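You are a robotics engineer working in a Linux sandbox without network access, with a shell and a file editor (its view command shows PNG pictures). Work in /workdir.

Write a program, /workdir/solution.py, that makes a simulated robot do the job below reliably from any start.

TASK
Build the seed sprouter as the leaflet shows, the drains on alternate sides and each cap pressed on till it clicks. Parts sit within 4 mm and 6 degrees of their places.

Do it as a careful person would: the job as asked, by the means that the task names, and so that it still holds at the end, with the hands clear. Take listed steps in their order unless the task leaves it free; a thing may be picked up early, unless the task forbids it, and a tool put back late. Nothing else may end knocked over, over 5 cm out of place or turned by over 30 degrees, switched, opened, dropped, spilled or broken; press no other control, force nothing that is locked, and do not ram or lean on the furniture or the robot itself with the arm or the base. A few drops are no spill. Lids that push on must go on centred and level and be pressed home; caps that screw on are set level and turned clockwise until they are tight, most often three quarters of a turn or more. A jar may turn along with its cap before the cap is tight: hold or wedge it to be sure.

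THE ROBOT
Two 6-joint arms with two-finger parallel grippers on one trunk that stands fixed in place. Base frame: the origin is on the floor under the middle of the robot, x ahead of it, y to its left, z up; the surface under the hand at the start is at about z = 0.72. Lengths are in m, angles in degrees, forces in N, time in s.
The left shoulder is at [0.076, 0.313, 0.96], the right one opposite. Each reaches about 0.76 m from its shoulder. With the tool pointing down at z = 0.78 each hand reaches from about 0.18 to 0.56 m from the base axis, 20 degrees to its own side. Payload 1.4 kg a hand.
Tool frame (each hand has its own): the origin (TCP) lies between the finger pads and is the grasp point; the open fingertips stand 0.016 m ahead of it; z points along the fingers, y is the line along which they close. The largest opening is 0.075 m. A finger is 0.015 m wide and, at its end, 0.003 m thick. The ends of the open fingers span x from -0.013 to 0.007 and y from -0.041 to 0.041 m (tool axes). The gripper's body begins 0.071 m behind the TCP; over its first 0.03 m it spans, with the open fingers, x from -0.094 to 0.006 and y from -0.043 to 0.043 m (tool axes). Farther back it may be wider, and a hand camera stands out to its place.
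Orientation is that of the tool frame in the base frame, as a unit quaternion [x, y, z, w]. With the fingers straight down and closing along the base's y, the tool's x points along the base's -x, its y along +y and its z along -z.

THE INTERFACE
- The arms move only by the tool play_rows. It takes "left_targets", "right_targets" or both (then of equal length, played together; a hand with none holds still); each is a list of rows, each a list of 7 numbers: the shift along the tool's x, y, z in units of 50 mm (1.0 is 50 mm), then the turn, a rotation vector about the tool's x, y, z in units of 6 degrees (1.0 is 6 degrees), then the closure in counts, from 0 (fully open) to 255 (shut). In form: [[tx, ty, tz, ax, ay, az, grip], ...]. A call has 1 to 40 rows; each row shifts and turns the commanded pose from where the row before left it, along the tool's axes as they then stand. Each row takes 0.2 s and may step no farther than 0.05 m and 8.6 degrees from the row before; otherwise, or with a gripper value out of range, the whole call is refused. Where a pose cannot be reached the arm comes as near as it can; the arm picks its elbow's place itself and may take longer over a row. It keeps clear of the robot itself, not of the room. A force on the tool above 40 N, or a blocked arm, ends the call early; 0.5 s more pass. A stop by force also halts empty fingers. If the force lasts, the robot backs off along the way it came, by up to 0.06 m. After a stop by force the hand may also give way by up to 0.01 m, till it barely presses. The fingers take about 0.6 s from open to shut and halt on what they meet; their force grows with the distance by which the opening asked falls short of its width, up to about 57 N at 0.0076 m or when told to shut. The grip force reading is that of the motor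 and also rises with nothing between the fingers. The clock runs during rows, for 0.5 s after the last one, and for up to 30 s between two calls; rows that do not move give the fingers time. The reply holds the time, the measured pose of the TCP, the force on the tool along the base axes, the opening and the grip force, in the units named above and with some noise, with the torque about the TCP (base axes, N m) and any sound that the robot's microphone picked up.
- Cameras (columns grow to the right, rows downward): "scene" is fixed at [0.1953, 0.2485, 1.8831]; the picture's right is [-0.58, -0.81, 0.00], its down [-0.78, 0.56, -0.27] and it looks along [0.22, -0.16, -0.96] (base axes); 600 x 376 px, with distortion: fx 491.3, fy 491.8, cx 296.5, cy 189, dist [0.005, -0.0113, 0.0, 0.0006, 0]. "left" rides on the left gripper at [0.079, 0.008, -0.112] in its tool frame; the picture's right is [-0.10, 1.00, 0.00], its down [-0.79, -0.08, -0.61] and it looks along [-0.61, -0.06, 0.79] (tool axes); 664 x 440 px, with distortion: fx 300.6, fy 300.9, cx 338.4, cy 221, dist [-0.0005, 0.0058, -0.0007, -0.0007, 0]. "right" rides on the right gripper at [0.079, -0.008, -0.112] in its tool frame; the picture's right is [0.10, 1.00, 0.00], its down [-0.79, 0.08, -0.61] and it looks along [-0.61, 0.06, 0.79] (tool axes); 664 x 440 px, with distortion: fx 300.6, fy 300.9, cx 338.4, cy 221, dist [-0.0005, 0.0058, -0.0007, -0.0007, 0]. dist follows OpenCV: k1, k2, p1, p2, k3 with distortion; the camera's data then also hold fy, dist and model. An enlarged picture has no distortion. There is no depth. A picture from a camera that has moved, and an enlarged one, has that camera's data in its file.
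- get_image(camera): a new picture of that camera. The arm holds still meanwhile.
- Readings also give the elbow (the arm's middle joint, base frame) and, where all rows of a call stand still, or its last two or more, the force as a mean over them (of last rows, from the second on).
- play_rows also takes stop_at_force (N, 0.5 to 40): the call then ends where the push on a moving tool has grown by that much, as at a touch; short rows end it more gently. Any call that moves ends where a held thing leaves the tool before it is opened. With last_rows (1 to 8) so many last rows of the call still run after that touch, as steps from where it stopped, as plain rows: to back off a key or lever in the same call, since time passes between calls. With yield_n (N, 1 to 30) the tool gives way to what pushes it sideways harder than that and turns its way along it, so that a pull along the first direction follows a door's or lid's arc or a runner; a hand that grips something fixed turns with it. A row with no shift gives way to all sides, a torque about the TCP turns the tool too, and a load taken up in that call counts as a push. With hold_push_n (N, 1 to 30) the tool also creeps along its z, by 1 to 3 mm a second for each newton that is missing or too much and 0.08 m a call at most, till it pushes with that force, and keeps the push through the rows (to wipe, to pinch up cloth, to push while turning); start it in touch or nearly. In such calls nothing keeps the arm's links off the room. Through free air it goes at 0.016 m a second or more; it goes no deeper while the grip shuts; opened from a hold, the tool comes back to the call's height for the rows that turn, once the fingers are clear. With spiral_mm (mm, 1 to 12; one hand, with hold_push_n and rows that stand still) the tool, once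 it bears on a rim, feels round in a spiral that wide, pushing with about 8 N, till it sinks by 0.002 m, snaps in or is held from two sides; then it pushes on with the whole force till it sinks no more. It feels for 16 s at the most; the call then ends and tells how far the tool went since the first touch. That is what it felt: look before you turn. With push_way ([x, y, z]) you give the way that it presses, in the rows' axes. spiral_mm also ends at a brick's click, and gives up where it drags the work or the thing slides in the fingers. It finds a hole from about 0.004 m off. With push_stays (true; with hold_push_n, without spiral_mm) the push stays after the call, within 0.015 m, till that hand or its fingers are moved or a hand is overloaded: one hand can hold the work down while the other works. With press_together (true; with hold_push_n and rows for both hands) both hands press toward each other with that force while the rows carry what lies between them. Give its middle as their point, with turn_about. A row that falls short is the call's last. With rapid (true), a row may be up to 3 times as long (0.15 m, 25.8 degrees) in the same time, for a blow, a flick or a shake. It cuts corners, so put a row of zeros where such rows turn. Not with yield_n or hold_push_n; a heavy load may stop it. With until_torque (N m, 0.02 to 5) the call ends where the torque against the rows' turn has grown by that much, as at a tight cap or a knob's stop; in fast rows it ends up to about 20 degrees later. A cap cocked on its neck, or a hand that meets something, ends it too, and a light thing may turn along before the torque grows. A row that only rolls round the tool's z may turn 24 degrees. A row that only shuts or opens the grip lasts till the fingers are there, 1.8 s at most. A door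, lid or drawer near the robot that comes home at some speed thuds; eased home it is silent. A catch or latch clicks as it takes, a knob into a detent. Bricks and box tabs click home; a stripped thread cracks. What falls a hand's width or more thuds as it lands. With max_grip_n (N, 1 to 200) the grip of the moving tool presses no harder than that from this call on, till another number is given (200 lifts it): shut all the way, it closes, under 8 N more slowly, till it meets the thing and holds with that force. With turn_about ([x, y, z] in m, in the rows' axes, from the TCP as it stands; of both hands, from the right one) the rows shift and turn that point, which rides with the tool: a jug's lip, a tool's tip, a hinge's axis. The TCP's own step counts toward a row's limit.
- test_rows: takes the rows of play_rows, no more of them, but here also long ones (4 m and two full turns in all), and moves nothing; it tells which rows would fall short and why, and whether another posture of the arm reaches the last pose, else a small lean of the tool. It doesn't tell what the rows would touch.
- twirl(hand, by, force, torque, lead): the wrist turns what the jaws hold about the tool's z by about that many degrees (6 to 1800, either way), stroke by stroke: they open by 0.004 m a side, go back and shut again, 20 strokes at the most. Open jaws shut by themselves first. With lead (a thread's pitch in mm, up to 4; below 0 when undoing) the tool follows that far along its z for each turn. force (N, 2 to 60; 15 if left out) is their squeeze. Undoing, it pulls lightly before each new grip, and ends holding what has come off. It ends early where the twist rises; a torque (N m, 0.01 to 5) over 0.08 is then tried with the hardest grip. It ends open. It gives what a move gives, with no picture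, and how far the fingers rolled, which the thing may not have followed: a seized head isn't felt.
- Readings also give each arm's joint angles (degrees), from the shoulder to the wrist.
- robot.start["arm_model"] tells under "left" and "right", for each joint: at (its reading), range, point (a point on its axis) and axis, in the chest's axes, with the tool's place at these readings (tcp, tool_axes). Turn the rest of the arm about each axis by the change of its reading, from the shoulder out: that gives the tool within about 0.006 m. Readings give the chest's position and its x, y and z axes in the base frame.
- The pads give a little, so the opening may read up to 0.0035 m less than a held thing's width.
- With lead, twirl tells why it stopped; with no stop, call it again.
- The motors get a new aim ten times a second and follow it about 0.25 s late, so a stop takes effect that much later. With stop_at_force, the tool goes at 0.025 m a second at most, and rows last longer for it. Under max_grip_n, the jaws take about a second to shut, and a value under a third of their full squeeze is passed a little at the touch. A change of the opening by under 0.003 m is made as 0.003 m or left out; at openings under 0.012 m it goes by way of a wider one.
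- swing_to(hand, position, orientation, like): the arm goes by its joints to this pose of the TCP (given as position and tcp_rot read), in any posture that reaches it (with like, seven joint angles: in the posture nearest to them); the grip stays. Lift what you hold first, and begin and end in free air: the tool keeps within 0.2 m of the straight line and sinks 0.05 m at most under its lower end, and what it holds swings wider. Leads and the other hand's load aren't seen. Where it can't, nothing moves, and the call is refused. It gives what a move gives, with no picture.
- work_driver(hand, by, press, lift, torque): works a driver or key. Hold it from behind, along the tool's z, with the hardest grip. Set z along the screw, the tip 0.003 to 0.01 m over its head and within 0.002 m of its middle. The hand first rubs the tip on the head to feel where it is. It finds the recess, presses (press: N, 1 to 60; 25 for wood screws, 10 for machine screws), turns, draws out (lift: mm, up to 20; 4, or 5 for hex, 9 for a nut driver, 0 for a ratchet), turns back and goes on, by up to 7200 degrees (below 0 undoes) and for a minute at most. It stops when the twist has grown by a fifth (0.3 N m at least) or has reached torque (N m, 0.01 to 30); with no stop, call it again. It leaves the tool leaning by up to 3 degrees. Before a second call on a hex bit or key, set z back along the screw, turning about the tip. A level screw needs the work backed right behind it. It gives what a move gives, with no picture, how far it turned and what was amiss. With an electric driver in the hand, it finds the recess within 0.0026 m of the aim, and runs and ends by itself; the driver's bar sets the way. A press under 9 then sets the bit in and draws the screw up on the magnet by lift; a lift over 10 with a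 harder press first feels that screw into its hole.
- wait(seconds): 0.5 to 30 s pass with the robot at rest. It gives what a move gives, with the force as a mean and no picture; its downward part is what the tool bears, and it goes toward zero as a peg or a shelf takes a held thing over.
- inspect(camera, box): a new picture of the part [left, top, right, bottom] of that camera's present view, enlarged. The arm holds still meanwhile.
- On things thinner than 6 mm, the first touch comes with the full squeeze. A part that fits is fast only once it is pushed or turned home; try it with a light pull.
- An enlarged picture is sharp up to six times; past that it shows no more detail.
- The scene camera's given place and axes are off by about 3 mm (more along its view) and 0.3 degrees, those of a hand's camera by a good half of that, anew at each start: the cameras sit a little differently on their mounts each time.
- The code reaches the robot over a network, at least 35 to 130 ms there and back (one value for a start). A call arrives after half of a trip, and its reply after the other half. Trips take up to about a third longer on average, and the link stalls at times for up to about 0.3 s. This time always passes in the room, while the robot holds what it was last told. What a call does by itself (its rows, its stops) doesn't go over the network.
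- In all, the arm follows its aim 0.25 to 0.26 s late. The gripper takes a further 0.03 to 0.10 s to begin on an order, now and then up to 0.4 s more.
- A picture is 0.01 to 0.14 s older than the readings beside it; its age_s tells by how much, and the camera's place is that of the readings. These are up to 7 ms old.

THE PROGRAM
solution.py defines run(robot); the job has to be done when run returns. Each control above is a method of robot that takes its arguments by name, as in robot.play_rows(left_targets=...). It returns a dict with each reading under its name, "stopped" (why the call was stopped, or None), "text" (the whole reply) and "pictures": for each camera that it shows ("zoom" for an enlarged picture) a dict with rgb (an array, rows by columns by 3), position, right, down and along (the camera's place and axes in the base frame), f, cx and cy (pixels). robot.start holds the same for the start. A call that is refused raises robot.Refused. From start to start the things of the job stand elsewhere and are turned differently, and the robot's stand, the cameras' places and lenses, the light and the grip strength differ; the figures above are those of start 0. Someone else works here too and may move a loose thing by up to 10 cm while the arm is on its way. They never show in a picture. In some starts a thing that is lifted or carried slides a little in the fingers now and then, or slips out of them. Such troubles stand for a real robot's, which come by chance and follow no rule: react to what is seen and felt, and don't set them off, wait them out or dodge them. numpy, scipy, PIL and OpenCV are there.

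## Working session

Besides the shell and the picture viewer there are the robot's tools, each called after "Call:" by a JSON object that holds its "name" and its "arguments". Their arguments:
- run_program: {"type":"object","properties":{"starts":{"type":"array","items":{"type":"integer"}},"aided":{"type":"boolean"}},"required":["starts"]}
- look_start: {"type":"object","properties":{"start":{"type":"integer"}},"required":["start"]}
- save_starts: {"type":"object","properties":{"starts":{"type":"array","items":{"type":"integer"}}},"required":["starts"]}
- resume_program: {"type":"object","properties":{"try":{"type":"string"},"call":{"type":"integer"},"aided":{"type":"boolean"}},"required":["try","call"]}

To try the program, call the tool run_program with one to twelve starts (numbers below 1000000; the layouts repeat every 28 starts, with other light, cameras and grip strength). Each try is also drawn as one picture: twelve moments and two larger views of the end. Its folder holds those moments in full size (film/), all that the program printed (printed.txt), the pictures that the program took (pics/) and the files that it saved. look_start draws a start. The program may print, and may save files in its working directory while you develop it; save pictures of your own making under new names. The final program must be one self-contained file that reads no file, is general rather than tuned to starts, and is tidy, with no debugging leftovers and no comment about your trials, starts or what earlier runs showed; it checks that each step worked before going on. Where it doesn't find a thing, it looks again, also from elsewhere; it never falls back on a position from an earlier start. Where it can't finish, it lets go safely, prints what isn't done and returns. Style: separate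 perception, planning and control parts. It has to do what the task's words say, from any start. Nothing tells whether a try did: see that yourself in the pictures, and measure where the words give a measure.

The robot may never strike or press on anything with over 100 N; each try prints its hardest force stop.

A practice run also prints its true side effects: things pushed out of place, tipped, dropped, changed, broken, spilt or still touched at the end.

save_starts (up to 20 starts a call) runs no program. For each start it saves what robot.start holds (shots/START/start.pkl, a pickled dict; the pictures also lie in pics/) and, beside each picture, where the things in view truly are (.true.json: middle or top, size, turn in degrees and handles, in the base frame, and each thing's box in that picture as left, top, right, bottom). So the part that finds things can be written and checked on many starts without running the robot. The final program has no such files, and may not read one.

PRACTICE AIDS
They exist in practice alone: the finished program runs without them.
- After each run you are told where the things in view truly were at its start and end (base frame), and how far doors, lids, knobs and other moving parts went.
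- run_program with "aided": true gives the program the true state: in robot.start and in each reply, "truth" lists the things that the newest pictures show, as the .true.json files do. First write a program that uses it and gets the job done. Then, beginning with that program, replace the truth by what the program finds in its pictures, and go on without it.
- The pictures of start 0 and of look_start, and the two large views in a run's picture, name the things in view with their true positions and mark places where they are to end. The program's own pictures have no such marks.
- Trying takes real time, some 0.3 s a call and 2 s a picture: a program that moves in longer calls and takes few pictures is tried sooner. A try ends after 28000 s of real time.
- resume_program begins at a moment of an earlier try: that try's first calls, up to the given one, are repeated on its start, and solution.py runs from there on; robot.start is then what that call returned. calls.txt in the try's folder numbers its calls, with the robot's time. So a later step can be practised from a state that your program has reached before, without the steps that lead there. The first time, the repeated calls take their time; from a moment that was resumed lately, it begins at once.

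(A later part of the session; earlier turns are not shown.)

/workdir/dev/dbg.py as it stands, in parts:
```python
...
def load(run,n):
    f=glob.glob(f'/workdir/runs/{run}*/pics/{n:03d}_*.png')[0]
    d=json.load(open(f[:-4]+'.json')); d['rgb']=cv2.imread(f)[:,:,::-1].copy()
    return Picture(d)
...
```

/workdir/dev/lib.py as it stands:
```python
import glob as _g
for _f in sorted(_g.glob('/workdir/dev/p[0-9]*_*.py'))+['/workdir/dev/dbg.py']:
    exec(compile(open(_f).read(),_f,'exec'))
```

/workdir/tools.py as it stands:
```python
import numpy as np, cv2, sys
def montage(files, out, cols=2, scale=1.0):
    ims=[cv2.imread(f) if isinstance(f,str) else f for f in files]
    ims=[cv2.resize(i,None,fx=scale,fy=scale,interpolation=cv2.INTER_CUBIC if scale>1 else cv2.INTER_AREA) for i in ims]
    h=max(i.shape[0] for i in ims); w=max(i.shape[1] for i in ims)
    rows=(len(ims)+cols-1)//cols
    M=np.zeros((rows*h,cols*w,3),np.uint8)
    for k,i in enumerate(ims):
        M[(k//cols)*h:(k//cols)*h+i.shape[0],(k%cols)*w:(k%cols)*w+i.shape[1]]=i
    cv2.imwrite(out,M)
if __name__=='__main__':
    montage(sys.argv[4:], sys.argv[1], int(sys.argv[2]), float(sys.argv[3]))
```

```bash
cd /workdir; cat dev/e4.py dev/a6.py dev/a5.py dev/a4.py; cat shots/0/pics/000_scene.true.json | head -c 2500; echo; python3 -c "
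import pickle
s=pickle.load(open('shots/0/start.pkl','rb'))
print(s.keys()); print(s['arm_model'])
print({k:v for k,v in s['pictures']['left'].items() if k!='rgb'})
"; ls runs/008_start0 runs/008_start0/pics
```

```text
def run(robot):
    b=Bot(robot)
    rng=np.random.default_rng(1)
    seen={}
    for t in robot.start['truth']: seen[t['name'],tuple(t['centre'])]=t
    for h,sg in (('left',1),('right',-1)):
        b.grip[h]=255
        b.move(h,tool([0.30,sg*0.3,1.0],0,15),say=False)
    for h,sg in (('left',1),('right',-1)):
        for k in range(14):
            az=math.radians(sg*rng.uniform(-50,25 if sg>0 else 0)); r=rng.uniform(0.22,0.46); z=rng.uniform(0.88,1.02)
            lean=rng.uniform(0,25)+(z-0.88)*80; roll=rng.uniform(-50,50) if k%2 else rng.uniform(-10,10)
            T=tool([0.06+r*math.cos(az),sg*0.3+r*math.sin(az),z],math.degrees(az)+rng.uniform(-15,15),lean,roll)
            b.move(h,T,step=0.045,ang=8,say=False); b.pic(h)
        b.move(h,tool([0.25,sg*0.35,1.0],0,15),step=0.045,ang=8,say=False)
    b.save()
from lib import *
ims=[]
for s in (11,9,1,4):
    d=pickle.load(open(f'/workdir/shots/{s}/start.pkl','rb')); p=Picture(d['pictures']['scene'])
    im=cv2.resize(p.rgb[:,:,::-1],None,fx=1.4,fy=1.4)
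    def box(lo,hi,col,T=np.eye(4)):
        c=np.array(list(itertools.product(*zip(lo,hi)))); u=(p.project(apply(T,c))*1.4).astype(int)
        for i in range(8):
            for j in range(i):
                if bin(i^j).count('1')==1: cv2.line(im,tuple(u[i].tolist()),tuple(u[j].tolist()),col,1,cv2.LINE_AA)
    box((-0.12,-0.43,0.83),(0.15,0.43,0.893),(0,0,255))
    for h in HANDS:
        T=pose(Rotation.from_quat(d[h+'_tcp_rot']).as_matrix(),d[h+'_position'])
        for lo,hi in (((-94,-48,-101),(8,48,-66)),((-76,-32,-200),(-12,32,-101)),((-12,-14,-142),(104,14,-108))): box(np.array(lo)*MM,np.array(hi)*MM,(0,255,255),T)
    dy={11:0.05,9:-0.05,1:0.05,4:-0.05}[s]
    box((0.17,dy-0.6,0.72),(0.95,dy+0.66,0.72),(255,0,0))
    ims.append(im)
montage(ims,'/workdir/tmp/a.png',2)
from a3 import *
for n0,n,name,R,H,X in ((74,75,'red',9.5,20,upright(0.49,0.438,0.72)),(78,79,'red',9.5,20,upright(0.49,0.438,0.72)),(48,49,'yellow',14,16,upright(0.563,0.238,0.72))):
    p0=load('007',n0)
    best=None
    for Xt in (upright(0.468,0.275,0.72,-12*DEG),upright(0.606,0.548,0.72,59*DEG)):
        tcp=apply(p0.pose,[0,0,0.137]); Lv=lever(tcp,Xt[:3,3])
        f=fit_edges([p0],SEED_TRAY,Xt,Lv@spread(4*MM,2*DEG)@Lv.T)
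        print('  tray',f.seen,round(f.main,2),round(f.rings,2),fmt(step_between(Xt,f.frame)))
        if best is None or f.main*f.seen>best[0].main*best[0].seen: best=(f,Xt)
    C=best[1]@inverse(best[0].frame)
    p=load('007',n); p.pose=C@p.pose
    for ch in (1.5,1.75,2.0,2.25,2.5):
        sh=cap_shape(name,name,R,H); sh.points[48:,:2]*=(R-ch)/(R-1.5); sh.solids[0].top=(H-ch)*MM; sh.solids[1].radius=(R-ch)*MM
        f=fit_edges([p],sh,X,spread(4*MM,0.7*DEG))
        print(name,ch,round(f.main,2),fmt(step_between(X,f.frame)))
from a3 import *
ims=[]
pics,T=go('007',[16],LID,upright(0.588,-0.196,0.72,-88*DEG),[-4.5,1.5,1.5])
ims.append(overlay(pics[0],[(LID,T)],1.2)); ims.append(overlay(load('007',17),[(LID,T)],1.2))
for n in (8,11):
    pics,T=go('007',[n],HOLDER,upright(0.41,-0.301,0.72,-109*DEG),[-4.5,1.5,1.5])
    ims.append(overlay(pics[0],[(HOLDER,T)]+[(DIVIDER,T@s) for s in HOLDER_SLOTS],1.2))
for n,sh,X in ((49,VENT_CAP,upright(0.563,0.238,0.72)),(75,SIPHON_CAP,upright(0.49,0.438,0.72))):
    pics,T=go('007',[n],sh,X,[-2,0,0])
    ims.append(overlay(pics[0],[(sh,T)],1.2))
montage(ims,'/workdir/tmp/a.png',2)
{"time_s": 0.0, "things": [{"name": "green seed tray", "centre": [0.468, 0.275, 0.741], "size": [0.13, 0.13, 0.042], "yaw": -12.0, "tilt": 0, "foot_top_z": [0.72, 0.762], "box": [184, 200, 257, 275]}, {"name": "white tray divider", "centre": [0.423, -0.263, 0.739], "size": [0.003, 0.122, 0.022], "yaw": -109.0, "tilt": 0, "foot_top_z": [0.728, 0.75]}, {"name": "green seed tray", "centre": [0.606, 0.548, 0.741], "size": [0.13, 0.13, 0.042], "yaw": 59.0, "tilt": 0, "foot_top_z": [0.72, 0.762], "box": [56, 226, 121, 288]}, {"name": "white tray divider", "centre": [0.41, -0.301, 0.739], "size": [0.003, 0.122, 0.022], "yaw": -109.0, "tilt": 0, "foot_top_z": [0.728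, 0.75], "box": [429, 130, 438, 149]}, {"name": "green seed tray", "centre": [0.263, 0.524, 0.741], "size": [0.13, 0.13, 0.042], "yaw": 140.0, "tilt": 0, "foot_top_z": [0.72, 0.762], "box": [156, 348, 211, 382]}, {"name": "white tray divider", "centre": [0.397, -0.339, 0.739], "size": [0.003, 0.122, 0.022], "yaw": -109.0, "tilt": 0, "foot_top_z": [0.728, 0.75], "box": [445, 130, 454, 145]}, {"name": "blue water tray", "centre": [0.39, -0.117, 0.741], "size": [0.13, 0.13, 0.042], "yaw": -80.0, "tilt": 0, "foot_top_z": [0.72, 0.762], "box": [337, 150, 414, 209]}, {"name": "sprouter lid", "centre": [0.588, -0.196, 0.74], "size": [0.13, 0.13, 0.04], "yaw": -88.0, "tilt": 0, "foot_top_z": [0.72, 0.76], "box": [316, 65, 377, 129]}, {"name": "red siphon cap", "centre": [0.305, 0.185, 0.73], "size": [0.019, 0.019, 0.02], "yaw": 46.0, "tilt": 0, "foot_top_z": [0.72, 0.74], "box": [288, 269, 297, 278]}, {"name": "red siphon cap", "centre": [0.559, 0.148, 0.73], "size": [0.019, 0.019, 0.02], "yaw": 58.0, "tilt": 0, "foot_top_z": [0.72, 0.74], "box": [241, 174, 250, 184]}, {"name": "red siphon cap", "centre": [0.49, 0.438, 0.73], "size": [0.019, 0.019, 0.02], "yaw": 102.0, "tilt": 0, "foot_top_z": [0.72, 0.74], "box": [153, 267, 164, 276]}, {"name": "red siphon cap", "centre": [0.558, 0.054, 0.73], "size": [0.019, 0.019, 0.02], "yaw": -55.0, "tilt": 0, "foot_top_z": [0.72, 0.74], "box": [274, 154, 282, 164]}, {"name": "yellow vent cap", "centre": [0.6, 0.269, 0.728], "size": [0.028, 0.028, 0.016], "yaw": 163.0, "tilt": 0, "foot_top_z": [0.72, 0.736], "box": [189, 187, 201, 200]}, {"name": "white drip dish", "centre": [0.422, 0.05, 0.743], "size": [0.13, 0.13, 0.046], "yaw": -90.0, "tilt": 0, "foot_top_z": [0.72, 0.766], "box": [274, 161, 350, 238]}, {"name": "divider holder", "centre":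 [0.41, -0.301, 0.728], "size"
dict_keys(['stopped', 'text', 'time_s', 'left_position', 'left_tcp_rot', 'left_force', 'left_torque', 'left_opening', 'left_finger_force', 'left_joint angles', 'left_elbow', 'right_position', 'right_tcp_rot', 'right_force', 'right_torque', 'right_opening', 'right_finger_force', 'right_joint angles', 'right_elbow', 'chest position', 'chest axes', 'pictures', 'arm_model'])
{'left': {'at': [-39.07, 4.47, 0.0, 90.4, 84.7, 90.47, -38.85], 'range': [[-148.0, 173.0], [-88.0, 118.0], [0.0, 0.0], [2.0, 175.0], [-88.0, 88.0], [2.0, 178.0], [-118.0, 118.0]], 'point': [[0.06, 0.3, -0.0409], [0.0755, 0.3126, 0.0], [0.0755, 0.3126, 0.0], [0.0915, 0.3255, 0.2632], [0.285, 0.4826, 0.3022], [0.3161, 0.5079, 0.2285], [0.2854, 0.4834, 0.1929]], 'axis': [[0.0, 0.0, -1.0], [-0.6303, 0.7764, 0.0], [0.0, 0.0, 0.0], [-0.6303, 0.7764, 0.0], [-0.6303, 0.7764, 0.0], [0.7764, 0.6302, 0.0076], [-0.0008, -0.0112, 0.9999]], 'slides': [False, False, False, False, False, False, False], 'tcp': [0.2415, 0.4847, 0.0619], 'tool_axes': [[-1.0, -0.0039, -0.0008], [-0.0039, 0.9999, 0.0111], [0.0008, 0.0112, -0.9999]]}, 'right': {'at': [33.77, 20.83, 0.0, 87.8, 70.93, 89.6, 33.62], 'range': [[-148.0, 173.0], [-88.0, 118.0], [0.0, 0.0], [2.0, 175.0], [-88.0, 88.0], [2.0, 178.0], [-118.0, 118.0]], 'point': [[0.06, -0.3, -0.0409], [0.0766, -0.2889, 0.0], [0.0766, -0.2889, 0.0], [0.1546, -0.2367, 0.2467], [0.3636, -0.097, 0.2253], [0.3969, -0.0747, 0.1516], [0.3641, -0.0963, 0.116]], 'axis': [[0.0, 0.0, 1.0], [-0.5559, 0.8312, 0.0], [0.0, 0.0, 0.0], [-0.5559, 0.8312, 0.0], [-0.5559, 0.8312, 0.0], [-0.8312, -0.5559, -0.0077], [0.0025, 0.0101, -0.9999]], 'slides': [False, False, False, False, False, False, False], 'tcp': [0.3205, -0.0951, -0.0151], 'tool_axes': [[-1.0, -0.0027, -0.0025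], [-0.0027, 0.9999, 0.0101], [0.0025, 0.0101, -0.9999]]}}
{'position': array([0.1623, 0.4908, 1.1349]), 'right': array([0.0924, 0.9956, 0.0124]), 'down': array([ 0.7871, -0.0807,  0.6114]), 'along': array([ 0.6098, -0.0468, -0.7912]), 'f': 300.6, 'cx': 338.4, 'cy': 221.0, 'fy': 300.9, 'dist': array([-0.0005,  0.0058, -0.0007, -0.0007,  0.    ]), 'model': 'radial', 'age_s': 0.05}
runs/008_start0:
calls.txt
film
film.png
log.pkl
pics
printed.txt
solution.py

runs/008_start0/pics:
000_left.json
000_left.png
000_right.json
000_right.png
000_scene.json
000_scene.png
005_left.json
005_left.png
007_left.json
007_left.png
009_left.json
009_left.png
012_left.json
012_left.png
014_left.json
014_left.png
016_left.json
016_left.png
019_left.json
019_left.png
021_left.json
021_left.png
023_left.json
023_left.png
026_left.json
026_left.png
028_left.json
028_left.png
030_left.json
030_left.png
033_left.json
033_left.png
035_left.json
035_left.png
038_right.json
038_right.png
041_right.json
041_right.png
043_right.json
043_right.png
045_right.json
045_right.png
047_right.json
047_right.png
050_right.json
050_right.png
052_right.json
052_right.png
054_right.json
054_right.png
057_right.json
057_right.png
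059_right.json
059_right.png
061_right.json
061_right.png
063_right.json
063_right.png
066_right.json
066_right.png
068_right.json
068_right.png
```

View /workdir/start0/pics/000_scene.png

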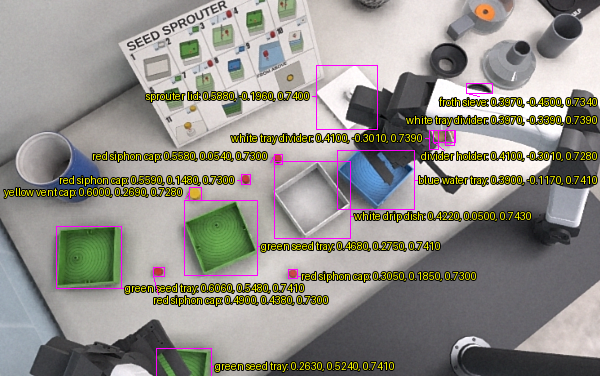

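```bash
cd /workdir; python3 tools.py tmp/a.png 3 0.9 runs/008_start0/pics/{005,007,012}_left.png runs/008_start0/pics/{038,043,047}_right.png; python3 - <<'E'
import json,glob
for s in range(14):
    th={}
    for f in glob.glob(f'/workdir/shots/{s}/pics/*.true.json'):
        for t in json.load(open(f))['things']: th[t['name'],tuple(t['centre'])]=t
    ab={'green seed tray':'G','blue water tray':'B','white drip dish':'D','sprouter lid':'L','red siphon cap':'r','yellow vent cap':'y','divider holder':'H'}
    print(s,' '.join('%s(%d,%d%s)'%(ab[t['name']],t['centre'][0]*1000,t['centre'][1]*1000,'' if ab[t['name']] in 'ryD' else ',%d°'%t['yaw']) for t in sorted(th.values(),key=lambda t:t['name']) if t['name'] in ab))
E
```

```text
0 B(390,-117,-80°) H(410,-301,-109°) G(468,275,-12°) G(606,548,59°) G(263,524,140°) r(305,185) r(559,148) r(490,438) r(558,54) L(588,-196,-88°) D(422,50) y(600,269)
1 B(375,-123,-88°) H(324,-293,-96°) G(340,209,-88°) G(427,372,-90°) G(322,552,109°) r(657,492) r(600,165) r(231,318) r(542,129) L(694,-201,-90°) D(422,50) y(531,412)
2 B(570,-62,1°) H(507,-311,-81°) G(524,180,178°) G(331,286,-57°) G(414,521,-71°) r(521,401) r(469,314) r(494,356) r(645,205) L(319,-183,155°) D(422,0) y(671,369)
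3 B(455,-56,-95°) H(414,-229,-123°) G(641,58,-169°) G(500,377,60°) G(601,563,-110°) r(516,230) r(628,424) r(565,202) r(257,161) L(594,-233,-92°) D(472,100) y(645,294)
4 B(422,-215,-90°) H(310,-386,-121°) G(254,91,12°) G(358,318,-96°) G(415,487,-72°) r(489,262) r(568,167) r(425,56) r(487,154) L(603,-191,91°) D(422,-50) y(586,55)
5 B(432,-68,-93°) H(437,-267,-94°) G(453,259,-89°) G(341,448,97°) G(333,618,-11°) r(694,508) r(465,489) r(467,435) r(685,470) L(793,-200,-21°) D(472,100) y(615,177)
6 B(415,-146,-90°) H(510,-305,-63°) G(251,119,-122°) G(435,336,47°) G(403,521,-7°) r(571,588) r(712,334) r(538,76) r(554,477) L(582,-30,-10°) D(422,0) y(550,188)
7 B(434,-74,-84°) G(434,280,-10°) G(496,447,-1°) G(412,629,-130°) r(598,360) r(648,147) r(582,241) r(539,249) L(734,-194,-60°) y(711,417)
8 B(494,-177,177°) H(327,-279,-111°) G(432,176,-175°) G(408,332,-87°) G(341,508,38°) r(542,327) r(758,289) r(599,108) r(598,411) L(613,-356,166°) D(422,0) y(530,377)
9 B(377,-213,-107°) G(529,133,-90°) G(531,320,-10°) G(231,406,-29°) r(493,477) r(301,179) r(622,-24) r(399,235) L(599,-370,-105°) D(422,-50) y(654,389)
10 B(633,-370,-73°) H(337,-395,-112°) G(440,160,-84°) G(603,350,51°) G(304,418,129°) r(654,184) r(299,-72) r(481,49) r(225,-22) L(590,-122,-21°) D(422,-50) y(576,98)
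11 B(374,-120,178°) H(376,-301,-118°) G(269,142,-91°) G(372,330,-168°) G(416,563,159°) r(661,248) r(505,436) r(545,142) r(588,400) L(628,-217,0°) D(422,50) y(538,389)
12 B(446,-63,-91°) H(446,-218,-82°) G(460,266,-81°) G(528,440,80°) G(531,610,-103°) r(654,461) r(621,329) r(699,488) r(641,536) L(644,-99,-86°) D(472,100) y(248,523)
13 B(464,-110,-13°) H(414,-297,-67°) G(708,43,170°) G(339,292,133°) G(362,499,135°) r(577,409) r(649,440) r(476,155) r(581,287) L(651,-155,110°) D(522,50) y(557,211)
```

View /workdir/tmp/a.png

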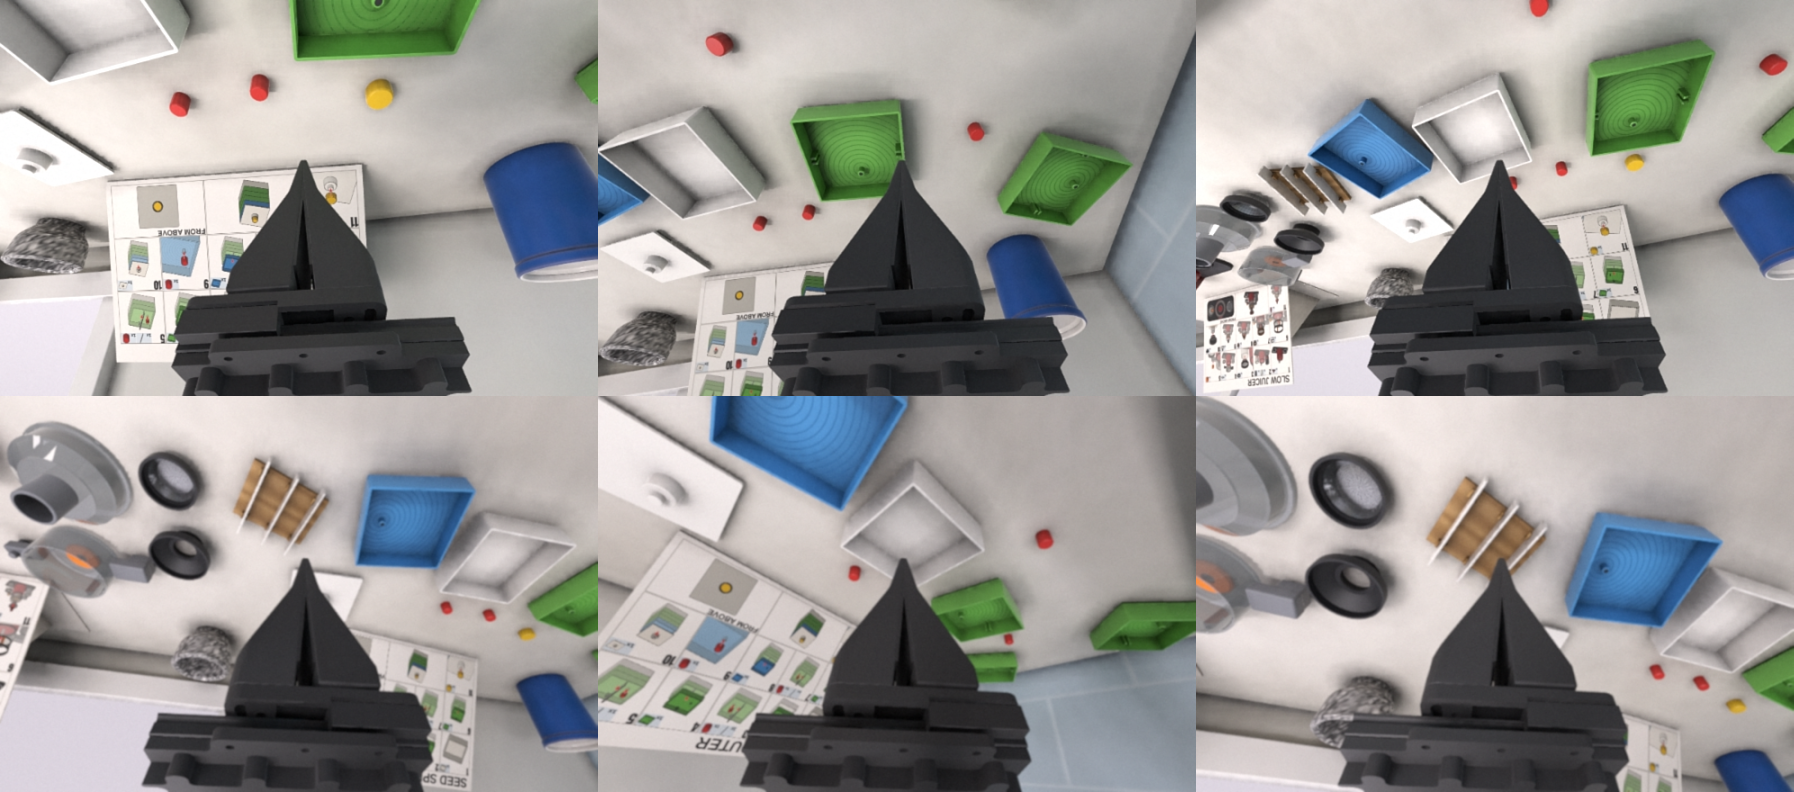

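```bash
cd /workdir; python3 tools.py tmp/a.png 2 1.0 runs/007_start0/pics/{008,009,011,012}_*.png; python3 - <<'E'
import json,glob,pickle
for s in range(14):
    d=pickle.load(open(f'/workdir/shots/{s}/start.pkl','rb'))
    print(s,d['chest position'],d['left_position'],d['right_position'],d['arm_model']['left']['point'][0],d['pictures']['scene']['position'],d['pictures']['left']['f'],d['pictures']['left']['rgb'].shape)
th={}
for s in (0,1):
  for f in glob.glob(f'/workdir/shots/{s}/pics/*.true.json'):
    for t in json.load(open(f))['things']: th[t['name']]=(s,t)
for s,t in th.values(): print(s,t['name'],t['centre'],t['size'],t['foot_top_z'])
E
```

```text
0 [-0.0001, -0.0001, 0.9601] [0.2415, 0.4846, 1.0219] [0.3206, -0.0949, 0.9449] [0.06, 0.3, -0.0409] [0.1953 0.2485 1.8831] 300.6 (440, 664, 3)
1 [0.0001, -0.0, 0.9601] [0.3427, 0.2398, 0.9972] [0.2694, -0.0504, 0.9739] [0.06, 0.3, -0.0409] [ 0.2178 -0.8506  1.1677] 300.6 (440, 664, 3)
2 [0.0001, -0.0002, 0.9602] [0.2332, 0.4917, 0.9703] [0.2581, -0.0896, 1.0104] [0.06, 0.3, -0.0409] [0.2495 0.168  1.8605] 300.6 (440, 664, 3)
3 [0.0002, -0.0001, 0.9599] [0.2277, 0.494, 0.9806] [0.2705, -0.0459, 0.9447] [0.06, 0.3, -0.0409] [ 0.1547 -0.6253  1.3969] 300.6 (440, 664, 3)
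4 [-0.0, -0.0, 0.9598] [0.3548, 0.4876, 0.945] [0.3389, -0.2021, 0.9448] [0.06, 0.3, -0.0409] [ 0.3924 -0.7918  1.4585] 300.6 (440, 664, 3)
5 [0.0001, 0.0001, 0.9601] [0.3785, 0.3076, 0.9447] [0.2722, -0.0209, 0.9896] [0.06, 0.3, -0.0409] [ 0.     -0.7044  1.0783] 300.6 (440, 664, 3)
6 [-0.0001, -0.0001, 0.96] [0.312, 0.5428, 0.9479] [0.3664, -0.1472, 0.9453] [0.06, 0.3, -0.0409] [ 0.0623 -0.0829  2.2132] 300.6 (440, 664, 3)
7 [-0.0001, -0.0, 0.9601] [0.3157, 0.2356, 1.0247] [0.3652, -0.4662, 0.9423] [0.06, 0.3, -0.0409] [ 0.0906 -0.804   1.2825] 300.6 (440, 664, 3)
8 [0.0, 0.0002, 0.9599] [0.2383, 0.4857, 0.9962] [0.3229, -0.0856, 0.9452] [0.06, 0.3, -0.0409] [0.11   0.1595 1.9049] 300.6 (440, 664, 3)
9 [0.0001, 0.0002, 0.9599] [0.349, 0.1872, 0.9445] [0.2525, -0.1033, 1.0145] [0.06, 0.3, -0.0409] [ 0.0478 -1.1068  1.6236] 300.6 (440, 664, 3)
10 [0.0001, 0.0003, 0.96] [0.3709, 0.4584, 0.9434] [0.342, -0.2781, 0.9688] [0.06, 0.3, -0.0409] [ 0.1286 -0.9793  1.0652] 300.6 (440, 664, 3)
11 [0.0001, -0.0002, 0.9599] [0.2682, 0.582, 0.9449] [0.2685, -0.0487, 0.9445] [0.06, 0.3, -0.0409] [0.2014 0.127  1.8993] 300.6 (440, 664, 3)
12 [0.0001, -0.0, 0.9601] [0.3439, 0.3295, 0.9446] [0.2734, -0.0156, 0.945] [0.06, 0.3, -0.0409] [ 0.2838 -0.3752  1.6606] 300.6 (440, 664, 3)
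13 [-0.0, 0.0, 0.96] [0.3534, 0.1771, 0.9449] [0.3133, -0.1158, 0.9704] [0.06, 0.3, -0.0409] [ 0.142  -1.0056  1.5563] 300.6 (440, 664, 3)
1 green seed tray [0.322, 0.552, 0.741] [0.13, 0.13, 0.042] [0.72, 0.762]
1 white tray divider [0.32, -0.333, 0.739] [0.003, 0.122, 0.022] [0.728, 0.75]
1 blue water tray [0.375, -0.123, 0.741] [0.13, 0.13, 0.042] [0.72, 0.762]
1 sprouter lid [0.694, -0.201, 0.74] [0.13, 0.13, 0.04] [0.72, 0.76]
1 red siphon cap [0.542, 0.129, 0.73] [0.019, 0.019, 0.02] [0.72, 0.74]
1 yellow vent cap [0.531, 0.412, 0.728] [0.028, 0.028, 0.016] [0.72, 0.736]
1 white drip dish [0.422, 0.05, 0.743] [0.13, 0.13, 0.046] [0.72, 0.766]
1 divider holder [0.324, -0.293, 0.728] [0.116, 0.09, 0.017] [0.72, 0.737]
0 froth sieve [0.397, -0.45, 0.734] [0.075, 0.075, 0.029] [0.72, 0.749][ WARN:0@0.019] global loadsave.cpp:275 findDecoder imread_('runs/007_start0/pics/009_*.png'): can't open/read file: check file path/integrity
[ WARN:0@0.028] global loadsave.cpp:275 findDecoder imread_('runs/007_start0/pics/012_*.png'): can't open/read file: check file path/integrity
Traceback (most recent call last):
  File "/workdir/tools.py", line 12, in <module>
    montage(sys.argv[4:], sys.argv[1], int(sys.argv[2]), float(sys.argv[3]))
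    ~~~~~~~^^^^^^^^^^^^^^^^^^^^^^^^^^^^^^^^^^^^^^^^^^^^^^^^^^^^^^^^^^^^^^^^^
  File "/workdir/tools.py", line 4, in montage
    ims=[cv2.resize(i,None,fx=scale,fy=scale,interpolation=cv2.INTER_CUBIC if scale>1 else cv2.INTER_AREA) for i in ims]
         ~~~~~~~~~~^^^^^^^^^^^^^^^^^^^^^^^^^^^^^^^^^^^^^^^^^^^^^^^^^^^^^^^^^^^^^^^^^^^^^^^^^^^^^^^^^^^^^^^
cv2.error: OpenCV(4.12.0) /io/opencv/modules/imgproc/src/resize.cpp:4208: error: (-215:Assertion failed) !ssize.empty() in function 'resize'
```

View /workdir/tmp/a.png

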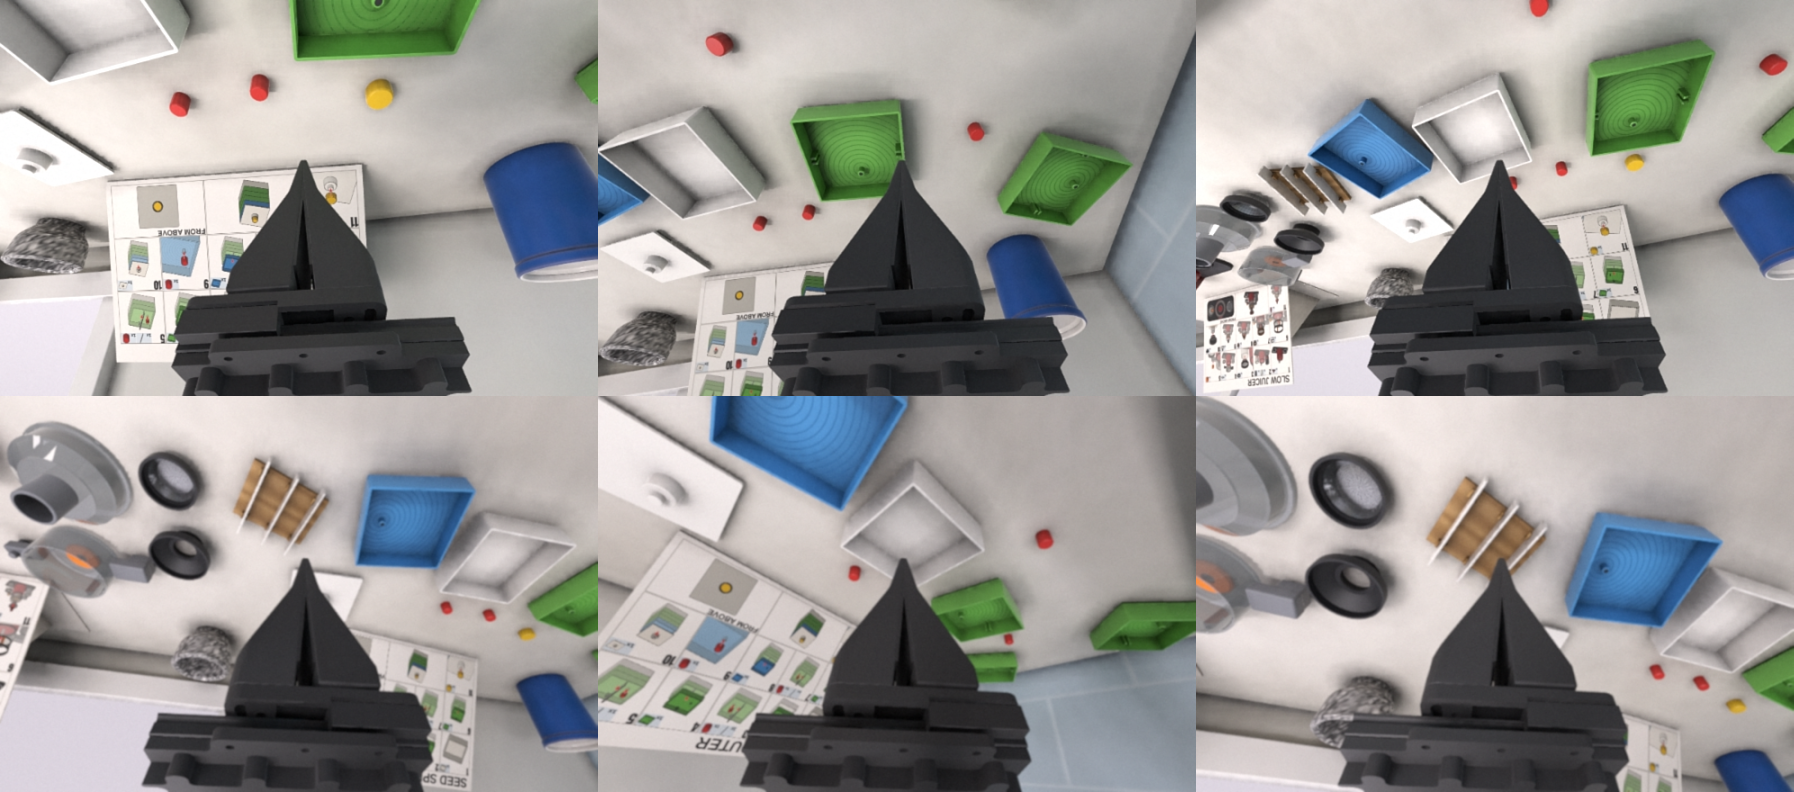

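```bash
cd /workdir; python3 tools.py tmp/b.png 2 1.0 runs/007_start0/pics/{008,011}_*.png
```

```text
(no output)
```

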